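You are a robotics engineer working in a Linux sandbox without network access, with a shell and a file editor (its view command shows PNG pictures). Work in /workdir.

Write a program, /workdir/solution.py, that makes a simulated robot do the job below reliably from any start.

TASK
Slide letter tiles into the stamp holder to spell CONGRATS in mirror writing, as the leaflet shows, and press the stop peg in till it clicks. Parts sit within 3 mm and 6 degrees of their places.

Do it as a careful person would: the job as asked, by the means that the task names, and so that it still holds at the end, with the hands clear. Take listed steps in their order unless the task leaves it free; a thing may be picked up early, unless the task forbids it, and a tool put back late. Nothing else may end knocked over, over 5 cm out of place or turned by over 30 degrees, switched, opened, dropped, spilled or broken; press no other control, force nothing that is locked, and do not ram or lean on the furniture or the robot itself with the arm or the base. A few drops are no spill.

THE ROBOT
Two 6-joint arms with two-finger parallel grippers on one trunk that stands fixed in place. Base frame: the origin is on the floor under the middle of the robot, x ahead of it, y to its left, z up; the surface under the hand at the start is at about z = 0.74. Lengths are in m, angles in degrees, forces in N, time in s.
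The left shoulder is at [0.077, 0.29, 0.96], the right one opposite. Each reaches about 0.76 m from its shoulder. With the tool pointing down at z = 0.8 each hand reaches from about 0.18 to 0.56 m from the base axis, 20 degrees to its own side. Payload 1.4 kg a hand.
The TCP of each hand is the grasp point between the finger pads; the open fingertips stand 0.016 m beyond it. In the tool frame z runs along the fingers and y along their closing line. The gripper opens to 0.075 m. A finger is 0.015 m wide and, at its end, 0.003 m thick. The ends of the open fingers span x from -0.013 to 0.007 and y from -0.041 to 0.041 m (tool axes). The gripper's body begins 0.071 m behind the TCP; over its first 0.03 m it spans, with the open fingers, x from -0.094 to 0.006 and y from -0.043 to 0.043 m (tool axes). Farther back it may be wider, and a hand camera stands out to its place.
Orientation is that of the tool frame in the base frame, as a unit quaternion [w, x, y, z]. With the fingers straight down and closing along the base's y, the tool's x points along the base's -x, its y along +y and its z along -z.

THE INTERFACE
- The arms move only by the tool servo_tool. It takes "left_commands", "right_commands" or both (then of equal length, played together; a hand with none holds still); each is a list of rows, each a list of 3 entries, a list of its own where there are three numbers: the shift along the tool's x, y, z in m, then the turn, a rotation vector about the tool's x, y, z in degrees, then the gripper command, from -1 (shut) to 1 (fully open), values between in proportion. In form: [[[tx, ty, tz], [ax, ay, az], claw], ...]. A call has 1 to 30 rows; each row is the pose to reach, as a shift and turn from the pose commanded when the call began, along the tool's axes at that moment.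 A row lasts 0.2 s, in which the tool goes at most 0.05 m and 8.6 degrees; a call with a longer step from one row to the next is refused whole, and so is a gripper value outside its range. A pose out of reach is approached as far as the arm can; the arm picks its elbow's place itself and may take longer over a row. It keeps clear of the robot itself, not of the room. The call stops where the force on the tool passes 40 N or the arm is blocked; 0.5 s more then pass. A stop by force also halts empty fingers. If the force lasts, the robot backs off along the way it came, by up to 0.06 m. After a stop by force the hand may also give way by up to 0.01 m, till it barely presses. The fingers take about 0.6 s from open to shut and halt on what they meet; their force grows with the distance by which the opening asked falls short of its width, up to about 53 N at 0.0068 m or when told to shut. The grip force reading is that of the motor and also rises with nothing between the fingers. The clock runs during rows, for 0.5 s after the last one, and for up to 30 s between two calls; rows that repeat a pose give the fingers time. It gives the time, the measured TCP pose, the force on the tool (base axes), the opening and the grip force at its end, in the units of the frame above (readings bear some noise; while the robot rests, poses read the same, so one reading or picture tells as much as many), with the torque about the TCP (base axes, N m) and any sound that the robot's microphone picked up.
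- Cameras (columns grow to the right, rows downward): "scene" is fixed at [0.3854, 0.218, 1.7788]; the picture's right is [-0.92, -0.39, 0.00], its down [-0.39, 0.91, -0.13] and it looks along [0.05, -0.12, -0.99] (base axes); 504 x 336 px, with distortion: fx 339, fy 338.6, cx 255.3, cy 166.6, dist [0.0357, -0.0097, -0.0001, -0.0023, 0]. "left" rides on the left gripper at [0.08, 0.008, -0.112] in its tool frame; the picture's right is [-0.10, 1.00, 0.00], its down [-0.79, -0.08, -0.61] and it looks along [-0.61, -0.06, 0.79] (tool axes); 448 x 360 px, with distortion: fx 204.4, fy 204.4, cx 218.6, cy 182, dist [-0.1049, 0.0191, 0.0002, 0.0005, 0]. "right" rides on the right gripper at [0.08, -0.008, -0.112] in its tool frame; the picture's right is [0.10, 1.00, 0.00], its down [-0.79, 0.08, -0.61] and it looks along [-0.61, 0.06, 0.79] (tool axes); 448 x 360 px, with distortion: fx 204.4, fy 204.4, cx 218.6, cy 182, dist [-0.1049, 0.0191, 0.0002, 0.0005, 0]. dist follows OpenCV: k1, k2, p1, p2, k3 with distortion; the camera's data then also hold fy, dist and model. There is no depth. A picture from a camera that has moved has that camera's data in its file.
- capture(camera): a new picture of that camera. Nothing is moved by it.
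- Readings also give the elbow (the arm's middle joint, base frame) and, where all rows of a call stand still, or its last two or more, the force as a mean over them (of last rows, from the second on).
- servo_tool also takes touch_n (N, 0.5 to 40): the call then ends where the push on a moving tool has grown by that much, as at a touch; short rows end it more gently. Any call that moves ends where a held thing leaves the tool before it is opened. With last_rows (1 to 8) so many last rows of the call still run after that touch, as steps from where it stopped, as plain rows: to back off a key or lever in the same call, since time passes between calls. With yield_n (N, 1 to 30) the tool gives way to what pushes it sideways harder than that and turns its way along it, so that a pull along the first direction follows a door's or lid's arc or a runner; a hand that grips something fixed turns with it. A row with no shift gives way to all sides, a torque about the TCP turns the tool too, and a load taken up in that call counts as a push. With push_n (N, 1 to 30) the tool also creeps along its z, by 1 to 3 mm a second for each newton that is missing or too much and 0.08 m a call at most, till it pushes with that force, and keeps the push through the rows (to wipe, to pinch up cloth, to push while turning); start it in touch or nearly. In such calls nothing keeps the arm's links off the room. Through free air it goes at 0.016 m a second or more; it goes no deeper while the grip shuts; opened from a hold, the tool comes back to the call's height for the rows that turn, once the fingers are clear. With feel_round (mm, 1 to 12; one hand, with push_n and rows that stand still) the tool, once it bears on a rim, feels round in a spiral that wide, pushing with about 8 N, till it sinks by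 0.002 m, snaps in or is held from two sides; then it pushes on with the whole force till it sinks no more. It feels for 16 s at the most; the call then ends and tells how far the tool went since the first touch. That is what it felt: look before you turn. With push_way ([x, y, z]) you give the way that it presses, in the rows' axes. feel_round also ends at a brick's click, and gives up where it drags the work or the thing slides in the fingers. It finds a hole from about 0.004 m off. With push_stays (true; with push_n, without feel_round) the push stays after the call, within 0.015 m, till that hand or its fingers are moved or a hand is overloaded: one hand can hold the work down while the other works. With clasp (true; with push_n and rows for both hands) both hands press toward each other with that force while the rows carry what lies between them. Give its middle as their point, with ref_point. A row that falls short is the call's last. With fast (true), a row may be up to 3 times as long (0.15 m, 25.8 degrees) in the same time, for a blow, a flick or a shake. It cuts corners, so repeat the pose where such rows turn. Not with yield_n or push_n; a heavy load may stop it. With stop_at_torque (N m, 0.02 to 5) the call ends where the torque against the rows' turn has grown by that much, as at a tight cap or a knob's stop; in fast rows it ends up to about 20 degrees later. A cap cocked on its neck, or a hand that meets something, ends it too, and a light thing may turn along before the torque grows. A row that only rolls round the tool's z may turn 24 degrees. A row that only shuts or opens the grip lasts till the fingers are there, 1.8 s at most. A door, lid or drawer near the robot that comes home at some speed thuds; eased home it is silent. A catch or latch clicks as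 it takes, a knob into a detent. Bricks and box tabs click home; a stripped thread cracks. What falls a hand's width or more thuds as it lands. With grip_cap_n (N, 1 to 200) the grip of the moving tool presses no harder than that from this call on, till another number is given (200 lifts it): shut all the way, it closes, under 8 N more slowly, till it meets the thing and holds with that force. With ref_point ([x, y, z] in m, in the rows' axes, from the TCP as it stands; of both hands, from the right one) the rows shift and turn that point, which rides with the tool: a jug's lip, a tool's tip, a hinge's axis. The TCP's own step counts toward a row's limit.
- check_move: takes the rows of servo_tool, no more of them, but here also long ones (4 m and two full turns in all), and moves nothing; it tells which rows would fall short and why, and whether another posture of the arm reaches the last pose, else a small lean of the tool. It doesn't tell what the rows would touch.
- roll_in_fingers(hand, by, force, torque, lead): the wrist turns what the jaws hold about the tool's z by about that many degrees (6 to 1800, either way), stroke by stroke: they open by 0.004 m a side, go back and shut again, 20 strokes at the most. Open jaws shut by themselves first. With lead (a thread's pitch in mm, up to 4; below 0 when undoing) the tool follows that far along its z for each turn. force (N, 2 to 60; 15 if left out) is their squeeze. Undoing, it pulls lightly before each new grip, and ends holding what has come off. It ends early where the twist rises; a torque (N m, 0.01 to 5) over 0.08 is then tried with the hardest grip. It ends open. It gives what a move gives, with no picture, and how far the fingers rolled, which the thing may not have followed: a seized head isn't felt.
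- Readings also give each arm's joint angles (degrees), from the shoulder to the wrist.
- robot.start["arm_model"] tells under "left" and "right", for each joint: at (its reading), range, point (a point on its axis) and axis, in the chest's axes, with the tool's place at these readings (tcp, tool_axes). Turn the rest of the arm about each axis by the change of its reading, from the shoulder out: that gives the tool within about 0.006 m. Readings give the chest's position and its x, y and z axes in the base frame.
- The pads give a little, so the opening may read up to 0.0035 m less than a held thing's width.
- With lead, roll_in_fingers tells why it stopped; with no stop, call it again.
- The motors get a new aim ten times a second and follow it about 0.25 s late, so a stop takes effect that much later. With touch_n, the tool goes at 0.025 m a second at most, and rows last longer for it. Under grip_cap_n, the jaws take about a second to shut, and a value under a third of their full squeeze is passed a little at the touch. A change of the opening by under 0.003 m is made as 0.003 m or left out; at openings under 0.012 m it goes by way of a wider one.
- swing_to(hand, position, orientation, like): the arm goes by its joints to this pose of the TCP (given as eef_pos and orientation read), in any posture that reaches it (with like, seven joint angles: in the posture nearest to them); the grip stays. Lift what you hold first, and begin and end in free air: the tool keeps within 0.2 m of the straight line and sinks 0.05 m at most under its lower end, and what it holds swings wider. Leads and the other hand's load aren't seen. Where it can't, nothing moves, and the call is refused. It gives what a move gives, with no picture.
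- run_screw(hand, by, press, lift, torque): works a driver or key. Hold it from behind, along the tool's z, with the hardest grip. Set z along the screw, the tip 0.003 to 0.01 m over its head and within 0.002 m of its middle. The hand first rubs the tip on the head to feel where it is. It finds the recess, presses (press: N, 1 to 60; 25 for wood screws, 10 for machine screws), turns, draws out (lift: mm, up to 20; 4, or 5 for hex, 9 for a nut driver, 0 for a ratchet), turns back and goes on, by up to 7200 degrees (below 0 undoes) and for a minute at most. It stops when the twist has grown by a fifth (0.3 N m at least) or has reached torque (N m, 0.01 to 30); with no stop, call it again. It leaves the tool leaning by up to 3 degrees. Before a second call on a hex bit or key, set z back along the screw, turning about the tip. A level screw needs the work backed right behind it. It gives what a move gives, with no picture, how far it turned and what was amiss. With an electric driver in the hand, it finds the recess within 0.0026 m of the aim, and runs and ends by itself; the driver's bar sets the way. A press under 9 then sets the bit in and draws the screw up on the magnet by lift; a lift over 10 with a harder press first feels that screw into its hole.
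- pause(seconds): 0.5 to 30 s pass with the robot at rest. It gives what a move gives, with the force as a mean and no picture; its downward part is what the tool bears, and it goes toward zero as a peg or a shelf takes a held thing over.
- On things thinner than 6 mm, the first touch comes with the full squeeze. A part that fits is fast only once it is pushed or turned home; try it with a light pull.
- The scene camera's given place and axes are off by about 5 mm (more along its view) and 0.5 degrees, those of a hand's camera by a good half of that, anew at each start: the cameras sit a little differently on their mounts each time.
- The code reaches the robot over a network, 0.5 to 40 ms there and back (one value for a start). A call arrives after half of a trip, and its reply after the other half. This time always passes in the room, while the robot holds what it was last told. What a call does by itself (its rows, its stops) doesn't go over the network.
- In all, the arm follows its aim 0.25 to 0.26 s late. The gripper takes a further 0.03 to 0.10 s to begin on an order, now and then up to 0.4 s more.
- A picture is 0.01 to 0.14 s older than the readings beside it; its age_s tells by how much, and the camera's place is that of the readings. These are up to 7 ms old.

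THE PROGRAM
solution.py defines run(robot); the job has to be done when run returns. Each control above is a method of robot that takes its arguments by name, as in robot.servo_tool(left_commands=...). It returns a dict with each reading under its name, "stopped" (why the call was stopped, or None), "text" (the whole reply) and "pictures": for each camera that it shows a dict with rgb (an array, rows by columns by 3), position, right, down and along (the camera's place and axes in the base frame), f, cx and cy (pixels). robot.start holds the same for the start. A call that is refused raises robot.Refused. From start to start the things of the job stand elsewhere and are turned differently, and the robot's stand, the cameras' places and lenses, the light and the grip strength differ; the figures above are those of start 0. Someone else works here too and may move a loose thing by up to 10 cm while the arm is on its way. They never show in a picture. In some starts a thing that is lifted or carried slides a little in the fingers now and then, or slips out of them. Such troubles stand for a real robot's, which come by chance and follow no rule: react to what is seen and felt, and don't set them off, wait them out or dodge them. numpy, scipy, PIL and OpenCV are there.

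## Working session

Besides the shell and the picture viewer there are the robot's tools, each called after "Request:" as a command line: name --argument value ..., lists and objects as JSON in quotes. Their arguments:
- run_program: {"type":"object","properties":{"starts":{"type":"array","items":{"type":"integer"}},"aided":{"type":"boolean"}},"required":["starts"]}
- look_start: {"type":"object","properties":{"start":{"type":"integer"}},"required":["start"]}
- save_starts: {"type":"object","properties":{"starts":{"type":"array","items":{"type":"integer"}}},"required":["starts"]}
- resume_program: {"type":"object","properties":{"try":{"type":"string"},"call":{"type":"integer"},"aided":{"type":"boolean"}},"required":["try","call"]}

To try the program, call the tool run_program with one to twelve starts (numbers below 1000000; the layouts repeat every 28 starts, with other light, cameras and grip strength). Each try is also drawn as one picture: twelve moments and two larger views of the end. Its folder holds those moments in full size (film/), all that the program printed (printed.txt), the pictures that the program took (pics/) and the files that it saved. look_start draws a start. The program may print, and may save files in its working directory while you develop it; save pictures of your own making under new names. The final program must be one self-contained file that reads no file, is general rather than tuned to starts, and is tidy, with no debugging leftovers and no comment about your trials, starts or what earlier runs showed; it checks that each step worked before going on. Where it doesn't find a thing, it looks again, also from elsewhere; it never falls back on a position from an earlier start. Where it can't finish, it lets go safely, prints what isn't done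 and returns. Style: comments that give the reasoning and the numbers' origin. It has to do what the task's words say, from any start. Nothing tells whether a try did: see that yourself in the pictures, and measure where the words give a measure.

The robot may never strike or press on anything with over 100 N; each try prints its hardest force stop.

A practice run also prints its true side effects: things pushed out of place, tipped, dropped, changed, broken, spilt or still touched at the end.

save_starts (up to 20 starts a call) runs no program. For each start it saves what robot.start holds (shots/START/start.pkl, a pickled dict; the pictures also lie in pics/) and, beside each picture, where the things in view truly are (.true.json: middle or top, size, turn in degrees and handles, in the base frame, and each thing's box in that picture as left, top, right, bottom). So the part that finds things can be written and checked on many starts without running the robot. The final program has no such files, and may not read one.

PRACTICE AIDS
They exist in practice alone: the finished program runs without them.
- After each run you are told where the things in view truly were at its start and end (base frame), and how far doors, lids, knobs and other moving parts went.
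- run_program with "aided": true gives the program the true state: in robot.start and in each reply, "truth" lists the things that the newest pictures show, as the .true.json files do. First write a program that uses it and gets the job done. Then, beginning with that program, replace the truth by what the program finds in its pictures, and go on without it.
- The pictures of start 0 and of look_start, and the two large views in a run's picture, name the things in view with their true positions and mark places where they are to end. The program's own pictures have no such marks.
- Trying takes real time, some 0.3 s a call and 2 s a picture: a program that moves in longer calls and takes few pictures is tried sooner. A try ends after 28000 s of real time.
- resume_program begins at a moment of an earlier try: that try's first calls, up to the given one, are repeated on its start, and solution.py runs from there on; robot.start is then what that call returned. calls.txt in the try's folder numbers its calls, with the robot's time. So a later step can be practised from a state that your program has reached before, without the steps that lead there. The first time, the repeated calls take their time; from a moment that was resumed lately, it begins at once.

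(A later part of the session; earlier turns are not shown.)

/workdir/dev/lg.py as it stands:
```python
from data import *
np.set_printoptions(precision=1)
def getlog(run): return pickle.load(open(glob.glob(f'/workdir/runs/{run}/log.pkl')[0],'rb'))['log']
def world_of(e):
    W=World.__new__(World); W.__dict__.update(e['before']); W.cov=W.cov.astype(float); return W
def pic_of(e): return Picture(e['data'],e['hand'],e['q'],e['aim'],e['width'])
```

```bash
cd /workdir; cat dev/parts/e_plan.py
```

```text
# ------------------------------------------------------------------------- planning

NARROW, WIDE = 38, 54  # openings: 8 or 16 mm to spare on either side of a tile or the knob
SET_X = 104  # a tile is set down as near the bay's wide mouth as it stands safely
RUN_UP = 9  # the fingers come down this far behind a tile that they are to push
BACK = frame((0, 0, -35))  # the tool drawn back along its fingers
MIDDLE = np.array([400, 0, 0])  # both arms reach this easily
# The plate that the arms stand on, their feet, and the points of a hand that the robot
# keeps clear of these; fitted to what check_move allows.
TRUNK = Solid(box(-200, 163, -600, 600, 50, 120),
              *(prism(arc(60, y, 60, 60), 100, 300) for y in (-300, 300)))
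GUARD = np.vstack([ribs(FULL_WIDTH, 4), box(-93, 6, -63, 63, -70, -50),
                   box(-68, -20, -24, 24, -200, -100), box(72, 98, -10, 10, -132, -108)])
WRIST, WRIST_BULK = np.array([-TCP, -TCP - LINKS[4]]), 75  # its two motors, in tool axes


def trunk_gap(hand, q):
    """How far the robot itself takes a hand to be from its body; it goes by the readings."""
    return TRUNK.distance(apply(forward(hand, q), GUARD)).min(-1)


def raised(pose, height):
    return frame(np.multiply.outer(height, Z)) @ pose


def fingertips(yaw, tilt, lean, height):
    """Tool poses with the lowest part of the shut fingertips at this height over the origin."""
    poses = hanging((0, 0, 0), yaw, tilt, lean)
    corners = apply(poses, ribs(0, 2))
    lowest = corners[..., 2:] < corners[..., 2:].min(1, keepdims=True) + 0.5
    return frame(height * Z - (corners * lowest).sum(1) / lowest.sum(1)) @ poses


def grips(name):
    """Tool poses, in a thing's frame, that hold it; and a cost, least when nearly upright.

    The fingertips stay 8.5 mm above its underside, which is 4 mm clear of the bay's walls.
    """
    yaws = range(0, 360, {"peg": 15, "holder": 180}.get(name, 90))
    yaw, tilt, x = combinations(yaws, range(-30, 51, 5), range(-80, 41, 20) if name == "holder" else [0])
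    poses = hanging(np.outer(x, X), yaw, tilt) @ frame((0, 0, 6 - TIP))
    lowest = apply(poses, finger(0))[..., 2].min(-1)
    return raised(poses, 8.5 + PIN * (name == "peg") - lowest), ((tilt - 5) / 35) ** 2 + np.abs(x) / 100


def pushers():
    """Poses of the shut fingers against a tile's rear face, in its frame; and a cost.

    Side by side they push it squarely. Their tips ride just above the holder's lips. A
    flank that overhangs the tile bears on its top edge and tends to ride up over it.
    """
    yaw, tilt, lean = combinations(range(0, 360, 15), range(-30, 46, 15), range(-30, 31, 15))
    poses = fingertips(yaw, tilt, lean, 8)
    x, y, z = np.moveaxis(apply(poses, ribs(0, 77)), -1, 0)
    tips = apply(poses, ribs(0, 2)[ribs(0, 2)[:, 2] == TIP])[..., 0].min(1)
    x[z > TILE_TOP] = np.inf
    front = x < x.min(1, keepdims=True) + 1
    poses[:, 0, 3] += HALF - x.min(1)
    poses[:, 1, 3] -= (y * front).sum(1) / front.sum(1)
    overhang = np.arctan2(np.maximum(tips - x.min(1), 0), TILE_TOP - 8)
    askew = 2 * np.sin(np.radians(yaw)) ** 2 + ((tilt - 5) / 45) ** 2 + (lean / 30) ** 2
    return poses, askew + 8 * np.sin(overhang) ** 2


PUSHERS = pushers()


class Trouble(Exception):
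    """A step cannot be done, or did not go as planned."""


class Planner:
    """Chooses poses of a hand, by reach and by clearance from what the world holds."""

    def __init__(self, world):
        self.world, self.vacated, self.block, self.wall = world, [], None, None
        self.random, self.doubt = np.random.default_rng(0), 0

    def resting(self):
        """The poses of the things that no hand holds."""
        world = self.world
        return {name: world.pose(name) for name in world.places if world.carrier(name) not in SIDE}

    def obstacles(self, skip):
        things = self.resting()
        if self.world.carrier("peg") == "room":
            self.block = frame((*things["peg"][:2, 3], 0))
        solids = [(SOLIDS[name], pose) for name, pose in things.items() if name not in skip]
        return solids + [(BLOCK, self.block)] * (self.block is not None)

    def room_at(self, spots, skip):
        """How far spots on the table are from all things."""
        return np.min([solid.distance(apply(inv(pose), spots * (1, 1, 0) + 2 * Z))
                       for solid, pose in self.obstacles(skip)], 0)

    def ground(self):
        """Points of the table where things of the job stand or stood."""
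        points = [apply(pose, SOLIDS[name].corners if name == "holder" else np.zeros((1, 3)))
                  for name, pose in self.resting().items()]
        return np.vstack(self.vacated + points)[:, :2]

    def beyond(self, points, robot=True):
        """How far points lie outside the area that these, and the robot's front, span."""
        front = [(60, 300), (60, -300), (400, 130), (400, -130)] * robot
        fence = ConvexHull([*self.ground(), *front]).equations
        return (points[..., :2] @ fence[:, :2].T + fence[:, 2]).max(-1)

    def clearance(self, tools, width, held=None, skip=()):
        """The least gap between the hand, with what it holds, and anything else."""
        parts = [*gripper(width), CAMERA]
        if held:
            parts.append(apply(self.world.local(held), SOLIDS[held].corners))
        hand = Solid(*parts)
        points = apply(tools, hand.corners)
        # Outside that area stand the walls and the leaflet, which leans back by 20 degrees.
        gap = np.minimum(points[..., 2], 40 + 0.36 * points[..., 2] - self.beyond(points)).min(-1)
        out, wall = self.wall
        bulk = np.hstack([points @ out, apply(tools, WRIST) @ out + WRIST_BULK]).max(-1)
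        gap = np.minimum(gap, wall - bulk)
        for solid, pose in self.obstacles(skip):
            local = inv(pose) @ tools
            near = norm(local[:, :2, 3]) < 300
            if near.any():
                gaps = hand.distance(apply(inv(local[near]), solid.corners)), solid.distance(apply(local[near], hand.corners))
                gap[near] = np.minimum(gap[near], np.hstack(gaps).min(-1))
        return gap

    def strain(self, hand, tools, spare=2):
        """How near to its limits the arm is at each pose; inf out of reach."""
        q = self.world.joints(hand, tools)
        short = norm(self.world.tool(hand, q)[..., :3, 3] - tools[..., :3, 3])
        least = np.minimum(slack(q), trunk_gap(hand, q) - 4)
        return np.where((least > spare) & (short < 1), 3 * np.exp(-np.abs(least) / 12), np.inf)

    def cost(self, hand, tools, width, skip, spare=2):
        """The same with the nearness of obstacles added; inf without that many mm to spare."""
        cost = self.strain(hand, tools, spare)
        reached = np.isfinite(cost)
        if reached.any():
            gap = self.clearance(tools[reached], width, skip=skip)
            cost[reached] += np.where(gap > spare, 3 * np.exp(-np.abs(gap) / 4), np.inf)
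        return cost

    def blind(self, hand, tools, name):
        """From which of these poses the robot's plate hides a thing."""
        cameras = (tools @ self.world.lens(hand))[..., :3, 3]
        return PLATE.entry(self.world.pose(name)[:3, 3] + PINCH, cameras, 6) < 1

    def choose(self, costs):
        """The hand and index of the least cost, or None. After failures, chance has a say."""
        costs = {hand: cost + self.doubt * self.random.random(cost.shape) for hand, cost in costs.items()}
        hand = min(costs, key=lambda hand: costs[hand].min())
        return (hand, costs[hand].argmin()) if np.isfinite(costs[hand].min()) else None

    def line(self, hand, q, tool, step):
        """Joint angles that take the TCP straight to a pose; the joints share the turn evenly."""
        world = self.world
        start, end = world.tool(hand, q)[:3, 3], world.joints(hand, tool)
        n = int(max(norm(tool[:3, 3] - start) / step, np.abs(end - q).max() / step * 3.5)) + 1
        poses = world.tool(hand, np.linspace(q, end, n + 1)[1:])
        poses[:, :3, 3] = np.linspace(start, tool[:3, 3], n + 1)[1:]
        return np.clip(world.joints(hand, poses), LOW, HIGH)

    def route(self, hand, q, tool, width):
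        """The lowest way up, across and down to a pose that keeps 14 mm clear, or else the best."""
        start, held, routes = self.world.tool(hand, q), self.world.held(hand), []
        for height, inwards in itertools.product((0, 70, 95, 130, 180), (0, 0.5)):
            up, over = (raised(pose, max(0, height - pose[2, 3])) for pose in (start, tool))
            half = self.world.tool(hand, (self.world.joints(hand, up) + self.world.joints(hand, over)) / 2)
            half[:3, 3] = (up + over)[:3, 3] / 2
            half[:2, 3] += inwards * (MIDDLE - half[:3, 3])[:2]
            legs = [q[None]]
            for pose in (up, half, over, tool):
                legs.append(self.line(hand, legs[-1][-1], pose, 20))
            across = np.vstack([legs[1][-1], *legs[2:4]])
            gap = self.clearance(self.world.tool(hand, across), width, held)
            gap = min(gap.min(), trunk_gap(hand, across).min())
            # Short waits at the corners keep them from being cut when the path is smoothed.
            path = [legs[1], [legs[1][-1]] * 2, *legs[2:4], [legs[3][-1]] * 2, legs[4]]
            routes.append((gap - height / 100 - inwards, np.vstack(path)))
            if gap > 14:
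                break
        return max(routes, key=lambda route: route[0])[1]

    def seats(self, name):
        """Where a thing goes into the holder, in the holder's frame, each way round that will do."""
        if name == "peg":
            return frame((HOLE, 0, FLOOR - PIN), np.outer(range(0, 360, 30), Z))
        return frame((SET_X, 0, FLOOR), np.outer((0, 180) if name in REVERSIBLE else (0,), Z))

    def seating(self, hand, name, holds, spare=2):
        """The cost of seating a thing, each way round (rows), with each of these grips.

        A picture tells depth poorly, so the camera had better not look across the slot.
        """
        seats = self.seats(name)[:, None]
        sight = unit((seats @ holds @ self.world.lens(hand) - seats)[..., :3, 3])
        tools = self.world.pose("holder") @ seats @ holds
        return self.cost(hand, tools, NARROW, [name], spare) + 2 * sight[..., 1] ** 2

    def grip(self, name):
        """The hand and grip to take a thing with, best one that can seat it too; or None."""
        holds, own = grips(name)
        tools, costs = self.world.pose(name) @ holds, {}
        above = raised(tools, 30)
        detour = np.inf if name == "peg" else 6  # the peg cannot be stood down on the way
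        for hand in SIDE:
            costs[hand] = own + self.cost(hand, tools, NARROW, [name])
            costs[hand] += np.minimum(self.seating(hand, name, holds).min(0), detour)
            costs[hand][self.blind(hand, tools, name) | self.blind(hand, above, name)
                        | np.isinf(self.strain(hand, above, -2))] = np.inf
        choice = self.choose(costs)
        return choice and (choice[0], holds[choice[1]])

    def stopover(self, hand, name):
        """Where to stand a held tile down so that the next grip can seat it."""
        holds, own = grips(name)
        x, y, yaw = self.random.uniform((200, -350, 0), (620, 350, 360), (6000, 3)).T
        poses = frame(np.transpose([x, y, 0 * x]), np.outer(yaw, Z))
        poses = poses[(self.room_at(poses[:, :3, 3], [name]) > 36) & (self.beyond(poses[:, :3, 3], False) < 0)][:250]
        cost = self.cost(hand, poses @ inv(self.world.local(name)), NARROW, [name])
        later = {other: own + self.seating(other, name, holds).min(0) for other in SIDE}
        rough = cost + np.min([(later[other] + self.strain(other, poses[:, None] @ holds)).min(1) for other in SIDE], 0)
        best = np.argsort(rough)[:20]
        cost = cost[best] + np.min([(later[other] + self.cost(other, poses[best, None] @ holds, NARROW, [name])).min(1)
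                                    for other in SIDE], 0)
        if np.isinf(cost).all():
            raise Trouble(f"no place was found to take {name} from anew")
        return poses[best[cost.argmin()]]

    def way_in(self, name):
        """The way to drag a tile towards the middle that crowds other things least."""
        place = self.world.pose(name)[:3, 3]
        angle, length = combinations(range(-75, 76, 15), (25, 45, 70, 95))
        ways = turn(Z, angle)[:, :3, :3] @ unit(MIDDLE - place) * length[:, None]
        room = self.room_at(place + np.linspace(ways / 4, ways, 7), [name])
        # Its foot sweeps 20 mm round its middle, and open fingers need 36 mm at the end.
        lacks = 23 - room.min(0), 36 - room[-1], self.beyond(place + ways, False) - 5
        crowding = (30, 3, 10) @ np.maximum(lacks, 0)
        return ways[np.argmin(norm(place + ways - MIDDLE) + crowding)]

    def poise(self, name, spot, way):
        """The hand, and its pose with the shut fingertips on a spot, that can go this way."""
        yaw, tilt, lean = combinations(range(0, 360, 15), range(-40, 61, 10), range(-50, 51, 10))
        tools = frame(spot) @ fingertips(yaw, tilt, lean, 0)
        stations = [tools @ BACK, *(frame(t * way) @ tools for t in (0, 0.5, 1))]
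        choice = self.choose({
            hand: np.max([self.cost(hand, poses, 0, [name]) for poses in stations], 0)
            + 3 * self.blind(hand, tools @ BACK, name) + (tilt**2 + lean**2) / 40**2 for hand in SIDE})
        if not choice:
            raise Trouble(f"{name} is out of reach")
        return choice[0], tools[choice[1]]

    def overlook(self, hand, q, name):
        """A pose, not far from these joint angles, that shows a thing from steeply above."""
        spot = self.world.pose(name)[:3, 3] + PINCH
        yaw, tilt, lean, x, z = combinations(range(0, 360, 15), range(-30, 46, 15),
                                             range(-30, 31, 15), (0, 40), (65, 105))
        tools = hanging(spot, yaw, tilt, lean) @ frame(-np.transpose([x, 0 * x, z]))
        sight = (tools @ self.world.lens(hand))[:, :3, 3] - spot
        cost = self.cost(hand, tools, WIDE, []) + norm(self.world.joints(hand, tools) - q) / 60
        cost += 6 * (1 - unit(sight)[:, 2]) + norm(sight) / 100
        choice = self.choose({hand: np.where(self.blind(hand, tools, name), np.inf, cost)})
        if not choice:
            raise Trouble(f"{name} cannot be looked at")
        return tools[choice[1]]

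    def pushing(self, hand, holder, start, name, skip):
        """The cost of each pusher, for sliding a tile from this x to its place."""
        poses, own = PUSHERS
        ends = [holder @ frame((x, 0, FLOOR)) @ poses for x in (start + RUN_UP, PLACES[name] - 4)]
        return own + np.max([self.cost(hand, end, 0, skip) for end in ends], 0)

    def push(self, name):
        """The hand and pusher that slide a tile from where it is to its place."""
        holder, start = self.world.pose("holder"), self.world.local(name)[0, 3]
        choice = self.choose({hand: self.pushing(hand, holder, start, name, [name, "holder"])
                              for hand in SIDE})
        if not choice:
            raise Trouble(f"no hand can push {name} home")
        return choice[0], PUSHERS[0][choice[1]]

    def hardship(self, holder):
        """The cost of the hardest part of loading the holder, if it stood at this pose."""
        skip = ["holder", *self.world.loaded()]
        costs = [min(self.pushing(hand, holder, SET_X, WORD[0], skip).min() for hand in SIDE)]
        for name in (WORD[-1], "peg"):
            holds, own = grips(name)
            tools = holder @ self.seats(name)[0] @ holds
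            costs.append(min((own + self.cost(hand, tools, NARROW, skip)).min() for hand in SIDE))
        self.costs = costs
        return max(costs)

    def haul(self, goal):
        """The hand and grip to draw the holder to a pose with; None if the way is not free."""
        now, (holds, own) = self.world.pose("holder"), grips("holder")
        skip = ["holder", *self.world.loaded()]
        others = np.vstack([apply(pose, solid.corners) for solid, pose in self.obstacles(skip)])
        way = frame(np.linspace(0, (goal - now)[:3, 3], 9)[1:]) @ now
        corners, (out, wall) = apply(goal, HOLDER.corners), self.wall
        # Towards the robot its end may go 60 mm past the outermost thing: at the worst it
        # then overhangs the table's edge by a quarter of its length.
        if (HOLDER.distance(apply(inv(way), others)).min() < 6 or (corners @ out).max() > wall - 5
                or self.beyond(corners).max() > 20 or self.beyond(corners, False).max() > 60):
            return None
        stations = (now, ["holder"]), (way[3], skip), (goal, skip)
        choice = self.choose({
            hand: np.max([self.cost(hand, pose @ holds, FULL_WIDTH, some)
                          for pose, some in stations], 0) + own for hand in SIDE})
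        return choice and (choice[0], holds[choice[1]])

    def handier(self):
        """A pose nearby where an awkward holder is much easier to load; or None."""
        now, best = self.world.pose("holder"), None
        least = min(self.hardship(now), 100) - 1.5
        for length, angle in itertools.product((35, 70, 105, 140), range(0, 360, 15)):
            goal = frame(length * turn(Z, angle)[:3, 0]) @ now
            if (least > 2.5 or best is not None) and self.haul(goal):
                cost = self.hardship(goal) + length / 150
                if cost < least:
                    least, best = cost, goal
        return best

    def sight(self, picture, tools, spots):
        """The chance that a tile at each spot would be read from each of these tool poses."""
        lens = self.world.lens(picture.hand)
        cameras, local = tools @ lens, apply(inv(tools), spots)
        chance = np.clip((picture.detail(cameras[:, None], spots) - 0.25) / 0.25, 0, 0.9)
        chance *= picture.shows(apply(inv(lens), local), 25)
        chance[chance > 0] *= picture.gripper.entry(lens[:3, 3], local[chance > 0], 10) > 1
        for row, camera in zip(chance, cameras):
            row[row > 0] *= PLATE.entry(camera[:3, 3], spots[row > 0], 6) > 1
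        return chance

    def view(self, picture, spots, weights):
        """The safe pose, of many drawn by chance, that shows most of these spots; and its worth."""
        hand = picture.hand
        x, y, z, yaw, tilt, lean = self.random.uniform((200, -400, 70, -110, -25, -25), (700, 400, 160, 110, 35, 25), (2000, 6)).T
        yaw += np.degrees(np.arctan2(y - shoulder(hand)[1], x))
        tools = hanging(np.transpose([x, y, z]), yaw, tilt, lean)
        tools = tools[(self.strain(hand, tools) < 1.5) & (self.beyond(tools[:, :3, 3]) < 20)]
        worth = np.concatenate([self.sight(picture, some, spots) @ weights for some in np.array_split(tools, 20)])
        best = np.argsort(-worth)[:100]
        worth = np.where(self.clearance(tools[best], WIDE) > 15, worth[best], -1)
        return worth.max(), hand, tools[best[worth.argmax()]]
```

```bash
cd /workdir; cat dev/pg.sh dev/sm.sh; ls runs | tr '\n' ' '; for r in 022_start21 022_start22 022_start8; do echo "#### $r"; sh dev/pg.sh $r 24 | cut -c1-220; done
```

```text
#!/bin/sh
# peg lines of a run, short
sed -n "/== seat \['peg/,\$p" /workdir/runs/$1/trace.txt | grep -v "stops so far: .'\]$" | head -${2:-20} | sed 's/ strain.*//; s/share //; s/  */ /g; s/ peg / /' | cut -c1-130
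#!/bin/sh
# summary of runs: troubles with the snap before each
for r in /workdir/runs/$1*; do echo "#### ${r##*/} $(grep '^==' $r/trace.txt | sed "s/== //; s/ at call.*//; s/[][']//g" | awk '{k=substr($1,1,2); if($2!=p&&$2!=""){printf " %s:",$2;p=$2}; if(k=="ta")k="t"; if($1=="seat")k="s"; if(k=="sl")k="p"; if($1=="draw")k="H"; printf "%s,", k}' | cut -c1-330)"; grep -v '^==' $r/trace.txt | awk '/^!!/{print substr(prev,1,140) " <<" substr($0,11,40)} /^  call/{if(c++<4)print substr($0,1,150)} /Error|^cpu|^end|Refused/{if(!/^!!/)print substr($0,1,150)} /^ *[0-9]/{prev=$0; sub(/ F \[.*/,"",prev); gsub(/  +/," ",prev)}' | awk '{if(n++<16||/^cpu|^end/)print}' | sed 's/ is not where it should be/ ?/; s/ of its place//'; done
002_start1 004_start8 005_start8 006_start8 007_start0 007_start24 007_start27 007_start5 008_start8 009_start8 010_start8 011_start8 012_start1 012_start4 012_start7 012_start8 013_start10 013_start13 013_start16 013_start18 013_start20 013_start22 014_start1 015_start12 015_start2 015_start9 016_start12 017_start12 017_start16 017_start22 017_start9 018_start1 018_start12 018_start16 018_start2 018_start22 018_start9 019_start1 019_start12 019_start18 019_start22 019_start7 019_start9 020_start18 021_start1 021_start12 021_start18 021_start7 022_start12 022_start18 022_start21 022_start22 022_start7 022_start8 #### 022_start21
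== seat ['peg'] at call 815
 818 seat r w20.6 1.00 h 0.94 est [ 90.7 1.4 40.8 -0.1 0.2 179.8] true [89.6 2.3] z41 yaw-58 tilt0 F [-0.4 -0.1 1.3]
 821 seat r w20.6 1.00 h 0.92 est [ 92.1 1.7 18.6 -0.8 0. 179.8] true [91. 2.6] z19 yaw-58 tilt0 F [0.5 0.6 1.4]
 826 seat r w20.6 0.91 h 0.97 est [ 87.1 -0.3 16. -0.6 -0.4 -180. ] true [86.3 0.9] z16 yaw-57 tilt1 F [1.4 1.1 1.6]
 829 seat r w20.6 0.91 h 0.97 est [ 86.8 -0. 12.9 -0.1 0.1 -179.8] true [86.3 0.9] z13 yaw-57 tilt2 F [-3.1 -5.3 2.5]
 836 seat r w20.6 1.00 h 1.00 est [ 86.5 0.1 9.4 -0.7 0.1 -179.8] true [86.3 0.9] z9 yaw-57 tilt2 F [-0.2 -2. 0.7]
 840 let_go r w37.5 1.00 h 1.00 est [ 87.1 0.1 9.9 0. 0. 180. ] true [86.3 0.9] z9 yaw-57 tilt2 F [-0.1 -0.5 -2.2]
== lock ['peg'] at call 840
 847 alight l w53.9 0.92 h 0.90 est [ 86.9 0.1 9.4 0. 0. 180. ] true [86.3 0.9] z9 yaw-57 tilt2 F [0. 0.6 0. ]
 852 alight l w0.0 0.94 h 0.91 est [ 86.8 0.1 9. 0. 0. 180. ] true [86.3 0.9] z9 yaw-57 tilt2 F [ 1.4 -0.4 0.6]
 855 alight l w0.0 0.94 h 0.96 est [ 86.8 0. 8.8 0. 0. 180. ] true [86.3 0.9] z9 yaw-57 tilt2 F [ 0.6 -0.8 1.1]
 call 861 servo_tool ['heard: snap']
 866 lock l w54.0 0.90 h 0.95 est [ 86.8 -0. 5.4 0. 0. 180. ] true [86.3 0.9] z6 yaw-57 tilt0 F [-0.5 -0.2 -2.2]
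end {}
cpu 73 calls 869
#### 022_start22
== seat ['peg'] at call 805
 809 seat l w20.6 0.91 h 0.92 est [87.4 -4.8 42.7 -0.4 -0.5 -1.1] true [87.9 -5.4] z41 yaw-80 tilt1 F [ 1. -0.5 1.8]
 812 seat l w20.6 0.95 h 0.91 est [89.7 -3. 19.9 -0.2 -0.7 -0.3] true [90. -3.2] z19 yaw-79 tilt1 F [ 0.1 -0.6 1.3]
 820 seat l w20.6 0.81 h 0.88 est [88.3 0.4 15.7 0.3 -1.5 -0.2] true [87.7 0.2] z15 yaw-79 tilt2 F [-1.2 0.8 1.4]
 826 seat l w20.6 0.84 h 0.97 est [88.3 0.2 18.2 0. -1. -3.9] true [87.7 0.2] z18 yaw-82 tilt3 F [ 3.5 -1.4 -0.8]
 829 seat l w20.6 0.74 h 1.00 est [87.6 -0. 18.2 0. -1.3 -4.6] true [87. -0.5] z18 yaw-83 tilt4 F [ 3.7 -1.7 -1.3]
 832 seat l w20.6 0.73 h 0.97 est [86.1 -0.4 13.7 0. -1.6 -0.4] true [85.6 -0.5] z13 yaw-79 tilt5 F [-6.6 1.7 2.2]
 839 seat l w20.6 0.73 h 0.94 est [86.5 -0.3 13.6 0.1 -3.5 -0.3] true [85.6 -0.5] z13 yaw-79 tilt5 F [-3.2 0.6 0.6]
 842 seat l w20.6 1.00 h 0.97 est [87.6 -1. 18.2 0.3 -1.8 -0.6] true [87.1 -1.9] z16 yaw-79 tilt9 F [-7. 1.6 0.1]
 847 seat l w20.6 1.00 h 1.00 est [86.6 0.1 17.9 0.3 0.6 -3.8] true [87. -0.5] z16 yaw-82 tilt11 F [-4.8 1.3 0.8]
 851 seat l w20.6 0.94 h 0.94 est [89.1 0.1 12.9 -0.1 0.6 0.1] true [89.1 1.8] z11 yaw-77 tilt10 F [0.8 0.2 2.7]
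 854 seat l w20.6 1.00 h 1.00 est [89.9 -0.4 17.4 -0. 0.7 -0.2] true [90.6 0.5] z15 yaw-78 tilt10 F [ 0.2 0.1 -2.7]
 859 seat l w20.6 1.00 h 0.97 est [86.9 0.5 18.2 0.8 -0.6 -1.2] true [87. 1.] z16 yaw-79 tilt10 F [ 1.8 1. -1.6]
 862 seat l w20.6 1.00 h 0.97 est [86.1 -0.5 13.8 0.3 -1.4 -0.4] true [85.6 0.9] z12 yaw-78 tilt10 F [-5.1 0.2 4.3]
 869 seat l w20.6 1.00 h 1.00 est [86.4 -0.4 13.9 0.3 -2.6 -0.3] true [85.6 0.9] z12 yaw-78 tilt10 F [-4. 0.6 0.8]
!! trouble did not go into its seat
== recover [] at call 869
 874 recover l w20.6 0.95 h 0.98 est [83.2 1.3 47.8 0.9 4.8 -0.3] true [84.1 2.3] z45 yaw-78 tilt10 F [1. 0.2 0.2]
== seat ['peg'] at call 874
 877 seat l w20.6 0.95 h 1.00 est [91.2 -0.8 42.2 -0.8 -0. 0.2] true [92. 0.6] z40 yaw-77 tilt6 F [ 0.2 -0.3 1.7]
 880 seat l w20.6 0.89 h 1.00 est [89.4 2.2 15.9 0.2 1.1 0. ] true [90.5 3.3] z14 yaw-77 tilt7 F [-1.3 0.1 0.8]
 890 seat l w20.6 0.89 h 0.95 est [86.7 -1.5 19.1 0.3 -0.9 0.2] true [87.1 -0.4] z18 yaw-77 tilt5 F [-4.8 1.7 1.6]
 896 seat l w20.6 0.95 h 0.97 est [88.1 0.3 17.8 0.5 -1.1 -3.9] true [87.7 1.8] z16 yaw-82 tilt7 F [-1.8 0.1 0.3]
 901 seat l w20.6 0.95 h 1.00 est [87.6 -0.1 16.9 0. -0.9 -4.5] true [87. 1.] z15 yaw-82 tilt8 F [-5.2 0.1 0.1]
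#### 022_start8
== seat ['peg'] at call 543
 546 seat l w21.1 1.00 h 0.88 est [ 91.7 1.8 40. -0.1 -0.5 -179.9] true [90.5 1.5] z40 yaw-48 tilt1 F [ 0.1 -0.8 2. ]
 549 seat l w21.1 1.00 h 0.97 est [ 92.2 2.2 17.9 0. -0.4 179.5] true [91.4 1.9] z18 yaw-49 tilt1 F [ 0.2 -0.4 1.5]
 556 seat l w21.1 0.92 h 0.97 est [ 87. 0.7 17. -0.5 0.9 -179.2] true [86.7 0.1] z17 yaw-47 tilt0 F [ 3. -1.7 -1. ]
 559 seat l w21.1 0.96 h 1.00 est [ 87.1 0.2 13. 0.8 -0.5 179.8] true [86.7 0.1] z13 yaw-48 tilt0 F [-3.9 2.7 3.1]
 566 seat l w21.1 0.96 h 0.91 est [ 87. 0.4 10.6 0. -0.5 180. ] true [86.7 0.1] z10 yaw-48 tilt0 F [ 1. -0.5 0.6]
 570 let_go l w38.0 1.00 h 0.89 est [ 87.1 0.1 10.7 0. 0. 180. ] true [86.7 0.1] z10 yaw-48 tilt0 F [-0.7 1.4 -2.2]
== lock ['peg'] at call 570
 577 alight r w54.1 0.97 h 0.86 est [ 87.1 0.1 10.5 0. 0. 180. ] true [86.7 0.1] z10 yaw-48 tilt0 F [-2.8 -2.2 -0.4]
 581 alight r w0.0 1.00 h 0.81 est [ 87.1 0.2 10.5 0. 0. 180. ] true [86.7 0.1] z10 yaw-48 tilt0 F [-1.4 -2.4 0.9]
 584 alight r w0.0 1.00 h 0.91 est [ 87.1 0.2 10.5 0. 0. 180. ] true [86.7 0.1] z10 yaw-48 tilt0 F [-3.2 -3.1 1.4]
 call 595 servo_tool ['stops so far: 1', 'stopped in row 4 (right hand): the arm was blocked (hand on something outside); the comm
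!! trouble stopped in row 4 (right hand): the arm was blocked (hand on something outside); the commanded pose is now the measured 
== recover [] at call 595
 601 recover r w0.0 F [-0.1 -0.5 0.1]
== lock ['peg'] at call 601
 604 alight r w54.3 0.58 h 0.77 est [ 87. 0.1 10.9 0. 0. 180. ] true [85.6 -2.5] z8 yaw-48 tilt10 F [ 0.2 -0.3 1.1]
!! trouble is not where it should be
== recover [] at call 604
 609 recover r w54.3 F [-0.3 0.1 0.4]
== search ['peg'] at call 609
 612 search r w54.3 F [2.3 2.4 0.6]
 614 search r w54.3 0.62 h 0.66 est [87. -0.2 11.7 0. 0. 0. ] true [85.6 -2.5] z8 yaw-48 tilt10 F [ 2.1 2.1 -0.1]
== lock ['peg'] at call 614
```

```bash
cd /workdir; for r in 018_start16 018_start2 019_start9 019_start1 019_start22 021_start1; do echo "#### $r"; sh dev/pg.sh $r 12 | cut -c1-220; done; cat dev/t21.py
```

```text
#### 018_start16
== seat ['peg'] at call 509
 511 seat r w20.4 1.00 h 0.91 est [ 88.4 -2. 40.5 -0.7 -0.7 179.3] true [87.4 -3. ] z40 yaw-102 tilt1 F [-0.8 -0.3 1.6]
 513 seat r w20.4 1.00 h 0.88 est [ 86. -1.2 20.8 0.1 -0.6 179.9] true [85.4 -2. ] z20 yaw-101 tilt1 F [0. 0.1 1.8]
 515 seat r w20.4 0.96 h 0.95 est [ 87.2 -0. 16.8 -0.2 0.4 -178.4] true [87. -0.8] z17 yaw-99 tilt1 F [0.9 1.2 2.4]
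 517 lock r w20.4 1.00 h 0.87 est [ 87.5 0. 14.3 -0.9 0.4 -179.7] true [87. -0.8] z14 yaw-101 tilt1 F [-3.1 -2.1 2. ]
 call 523 servo_tool ['heard: snap']
 525 lock r w20.4 1.00 h 0.97 est [ 87.6 -0.1 6. -0.3 0.7 -179.8] true [87. -0.8] z6 yaw-101 tilt0 F [-1.2 -1. 2.3]
 528 lock r w38.4 0.97 h 0.91 est [87.1 -0. 5.3 0. 0. 0. ] true [87. -0.8] z6 yaw-101 tilt0 F [-0.4 -0.6 -2.4]
end {}
cpu 44 calls 530
#### 018_start2
== seat ['peg'] at call 394
 396 seat r w20.4 1.00 h 0.92 est [ 89.8 1.9 40.8 -1.2 -0.3 178.9] true [90.2 2.2] z42 yaw-23 tilt0 F [ 1.1 -0.2 1.5]
 398 seat r w20.4 1.00 h 0.97 est [ 89.6 1.8 18.9 -0.8 -0.4 179.8] true [89. 1.5] z20 yaw-22 tilt1 F [-0.2 -0.4 1.9]
 401 seat r w20.4 1.00 h 0.97 est [ 88. 0.6 17.8 1.3 0.3 -179.1] true [87.8 0.8] z19 yaw-21 tilt1 F [-0.2 -0.7 1.9]
 403 seat r w20.4 1.00 h 0.89 est [ 87.4 -0.1 17.3 1.7 -0. -178.6] true [87.6 -0.2] z19 yaw-21 tilt1 F [ 0.1 -1.4 1.6]
 405 lock r w20.4 1.00 h 0.97 est [ 87.2 -0.3 10.8 1.2 0.1 -179.8] true [87.6 -0.2] z12 yaw-22 tilt1 F [0. 2.2 4.3]
 call 409 servo_tool ['heard: snap']
 411 lock r w20.4 1.00 h 0.97 est [ 87. -0.2 4.5 -1.6 0.1 179.8] true [87.6 -0.2] z6 yaw-22 tilt1 F [-1. -1.5 0.5]
 414 lock r w38.5 1.00 h 0.98 est [87.1 -0.1 5. 0. 0. -0. ] true [87.6 -0.2] z6 yaw-22 tilt1 F [-0.8 0.5 -1.4]
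end {'peg block': [-2.0, -1.0, 0.0]}
cpu 36 calls 416
#### 019_start9
== seat ['peg'] at call 408
 410 seat r w20.5 0.95 h 0.97 est [ 86.5 -1.9 41. 0.1 -0. -179.2] true [85.9 -1.8] z41 yaw-139 tilt1 F [0.8 0.9 1.5]
 412 seat r w20.5 1.00 h 1.00 est [ 86.8 -2.2 18.3 1.2 -0.3 -179.6] true [86.6 -2.4] z18 yaw-139 tilt1 F [-0.3 0.4 1.2]
 415 seat r w20.5 0.95 h 0.97 est [ 87.1 0.2 16.4 2.3 -0.3 -177.6] true [86.5 0.4] z16 yaw-137 tilt1 F [1.2 0.3 0.6]
 417 seat r w20.5 0.95 h 1.00 est [ 88. -0.2 12.9 1.1 0.3 -179.8] true [87.2 -0.3] z13 yaw-139 tilt2 F [3.3 2.8 1.1]
 call 421 servo_tool ['heard: snap']
 423 lock r w20.5 0.95 h 0.94 est [ 87.9 0. 6. 1.5 0.2 -180. ] true [87.2 -0.3] z6 yaw-139 tilt2 F [-1.9 -1.4 -0.7]
 426 let_go r w38.4 1.00 h 0.89 est [87.2 -0.1 4.5 0. 0. -0. ] true [87.2 -0.3] z6 yaw-139 tilt2 F [-0.4 -0.4 -2. ]
end {}
cpu 36 calls 428
#### 019_start1
== seat ['peg'] at call 361
 363 seat r w21.1 0.91 h 1.00 est [ 87.9 -2.4 40.1 -1.7 0.8 178.9] true [87.1 -1.9] z41 yaw-50 tilt1 F [-0.1 0.1 1.6]
 365 seat r w21.1 0.83 h 0.97 est [ 87.5 -0.5 18.9 -1.1 0.5 179.9] true [87. -0.5] z20 yaw-49 tilt2 F [ 0.3 -0.2 1.9]
 367 seat r w21.1 0.87 h 1.00 est [ 88.7 0.3 11.3 -1.8 0.1 179.8] true [87.7 0.2] z12 yaw-49 tilt2 F [0.9 1.5 3.5]
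 380 lock r w21.1 0.88 h 1.00 est [ 89.2 0.1 8.6 4.9 -1.4 -178.9] true [87. 0.9] z10 yaw-48 tilt2 F [2.1 1.6 2.9]
 383 let_go r w38.1 1.00 h 0.98 est [87.2 0. 5.8 0. 0. -0. ] true [87. 0.9] z10 yaw-48 tilt2 F [-0.5 -0.2 -2.6]
!! trouble the did not click
== recover [] at call 383
 387 recover r w38.1 F [ 0.6 -0.4 0.4]
== take ['peg'] at call 387
 389 clasp r w38.1 1.00 h 0.87 est [87.4 0.1 8.4 0. 0. -0. ] true [87. 0.9] z10 yaw-48 tilt2 F [ 1.7 0.6 -0.6]
 391 clasp r w38.1 1.00 h 0.85 est [87.5 0.2 9. 0. 0. -0. ] true [87. 0.9] z10 yaw-48 tilt2 F [-0.3 0.3 1.8]
#### 019_start22
== seat ['peg'] at call 522
 525 seat l w20.9 0.92 h 0.96 est [82.6 -1.5 40. -0. 0.2 -1.2] true [82.1 -1.5] z40 yaw-107 tilt1 F [-0.2 -0.9 2.4]
 527 seat l w20.9 0.92 h 0.96 est [86.5 -2.1 26.5 -0.4 -0.9 -0.3] true [84.9 -1.6] z26 yaw-106 tilt1 F [-0.9 -0.6 3.5]
 536 seat l w20.9 0.00 h 1.00 est [87.8 0.8 16.8 -0.3 -0.1 -0.6] true [87.1 0.4] z17 yaw-107 tilt2 F [ 6.4 -2.5 -0.9]
!! trouble is not where it should be
== recover [] at call 536
 539 recover l w20.9 0.88 h 0.98 est [85.2 2.3 50.3 0.1 0.4 -0.8] true [85.8 1.9] z49 yaw-107 tilt2 F [0.4 0.8 0.3]
== seat ['peg'] at call 539
 541 seat l w20.9 0.96 h 0.93 est [ 85.7 -0.6 40.5 -0.2 -1.4 -29.4] true [85.6 -2.4] z39 yaw-136 tilt2 F [0.6 0.3 1.9]
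 543 seat l w20.9 0.89 h 0.98 est [ 85. -0.6 17.8 -0.3 -1.6 -30.3] true [84.9 -1.6] z16 yaw-136 tilt3 F [-5.6 0.2 1.1]
 547 seat l w20.9 1.00 h 0.89 est [ 87.1 -1.2 18.3 -1. -2.7 -33.9] true [86.3 -1.7] z17 yaw-140 tilt4 F [-5. -0.3 0.6]
 556 seat l w20.9 1.00 h 0.94 est [ 86.5 0.5 17.8 -1.4 -1.5 -35.8] true [85.7 0.5] z16 yaw-142 tilt5 F [-2.4 1.1 0.4]
#### 021_start1
== seat ['peg'] at call 531
 534 seat r w20.9 0.88 h 0.78 est [ 91.6 -1.7 39.6 -2.1 0.7 178.9] true [91.3 -1.8] z40 yaw-50 tilt0 F [0.7 0.3 0.6]
 537 seat r w20.9 0.92 h 0.78 est [ 91.6 -0.4 18.4 -1.3 0.5 179.9] true [91.3 -0.3] z19 yaw-49 tilt2 F [0.1 0.6 1.8]
 540 seat r w20.9 0.88 h 0.85 est [ 87.8 -0.1 16.4 -1.6 0.3 179.4] true [87. -0.5] z16 yaw-49 tilt3 F [0.9 0. 1.2]
 543 seat r w20.9 0.96 h 0.88 est [ 88.6 -0.1 11.8 -2.2 0.3 179.5] true [87.7 0.2] z12 yaw-49 tilt3 F [1.7 1.1 4.4]
 550 seat r w20.9 0.92 h 0.94 est [ 88.6 -0.1 9.6 -2.7 0.4 179.8] true [87.7 0.2] z9 yaw-49 tilt3 F [-0.6 0.5 1.6]
 554 let_go r w37.9 1.00 h 0.82 est [ 87.1 -0. 7.2 0. 0. 180. ] true [87.7 0.2] z9 yaw-49 tilt3 F [-0.2 -0.6 -2.2]
== lock ['peg'] at call 554
 557 alight r w53.9 1.00 h 0.79 est [ 87.4 0. 7.8 0. 0. 180. ] true [87.7 0.2] z9 yaw-49 tilt3 F [ 1.4 0.9 -1.9]
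 561 alight r w0.0 0.95 h 0.85 est [ 87.5 0.1 8.2 0. 0. 180. ] true [87.7 0.2] z9 yaw-49 tilt3 F [0.2 0.4 1.9]
 call 569 servo_tool ['heard: snap']
 574 lock r w54.2 1.00 h 0.80 est [ 87.4 0. 4.8 0. 0. 180. ] true [87.7 0.2] z6 yaw-49 tilt0 F [ 0. 0.2 -2. ]
from lg import *
run,a,b=sys.argv[1],int(sys.argv[2]),int(sys.argv[3])
for e in getlog(run):
    if a<=e['n']<=b and e['kind']!='snap':
        h='left' if any('left' in k for k in e['kw']) or e['kw'].get('hand')=='left' else 'right'
        r=e['reply']; q=read_joints(h,r)
        print(e['n'],e['kind'][:5],h[0],r['time'],room(r[h+'_eef_pos']),'q',q,'F',np.array(r[h+'_contact_force']),'T',r[h+'_wrist_torque'],'w',r[h+'_grip_width'],r.get('heard',''),r['stopped'] or '')
```

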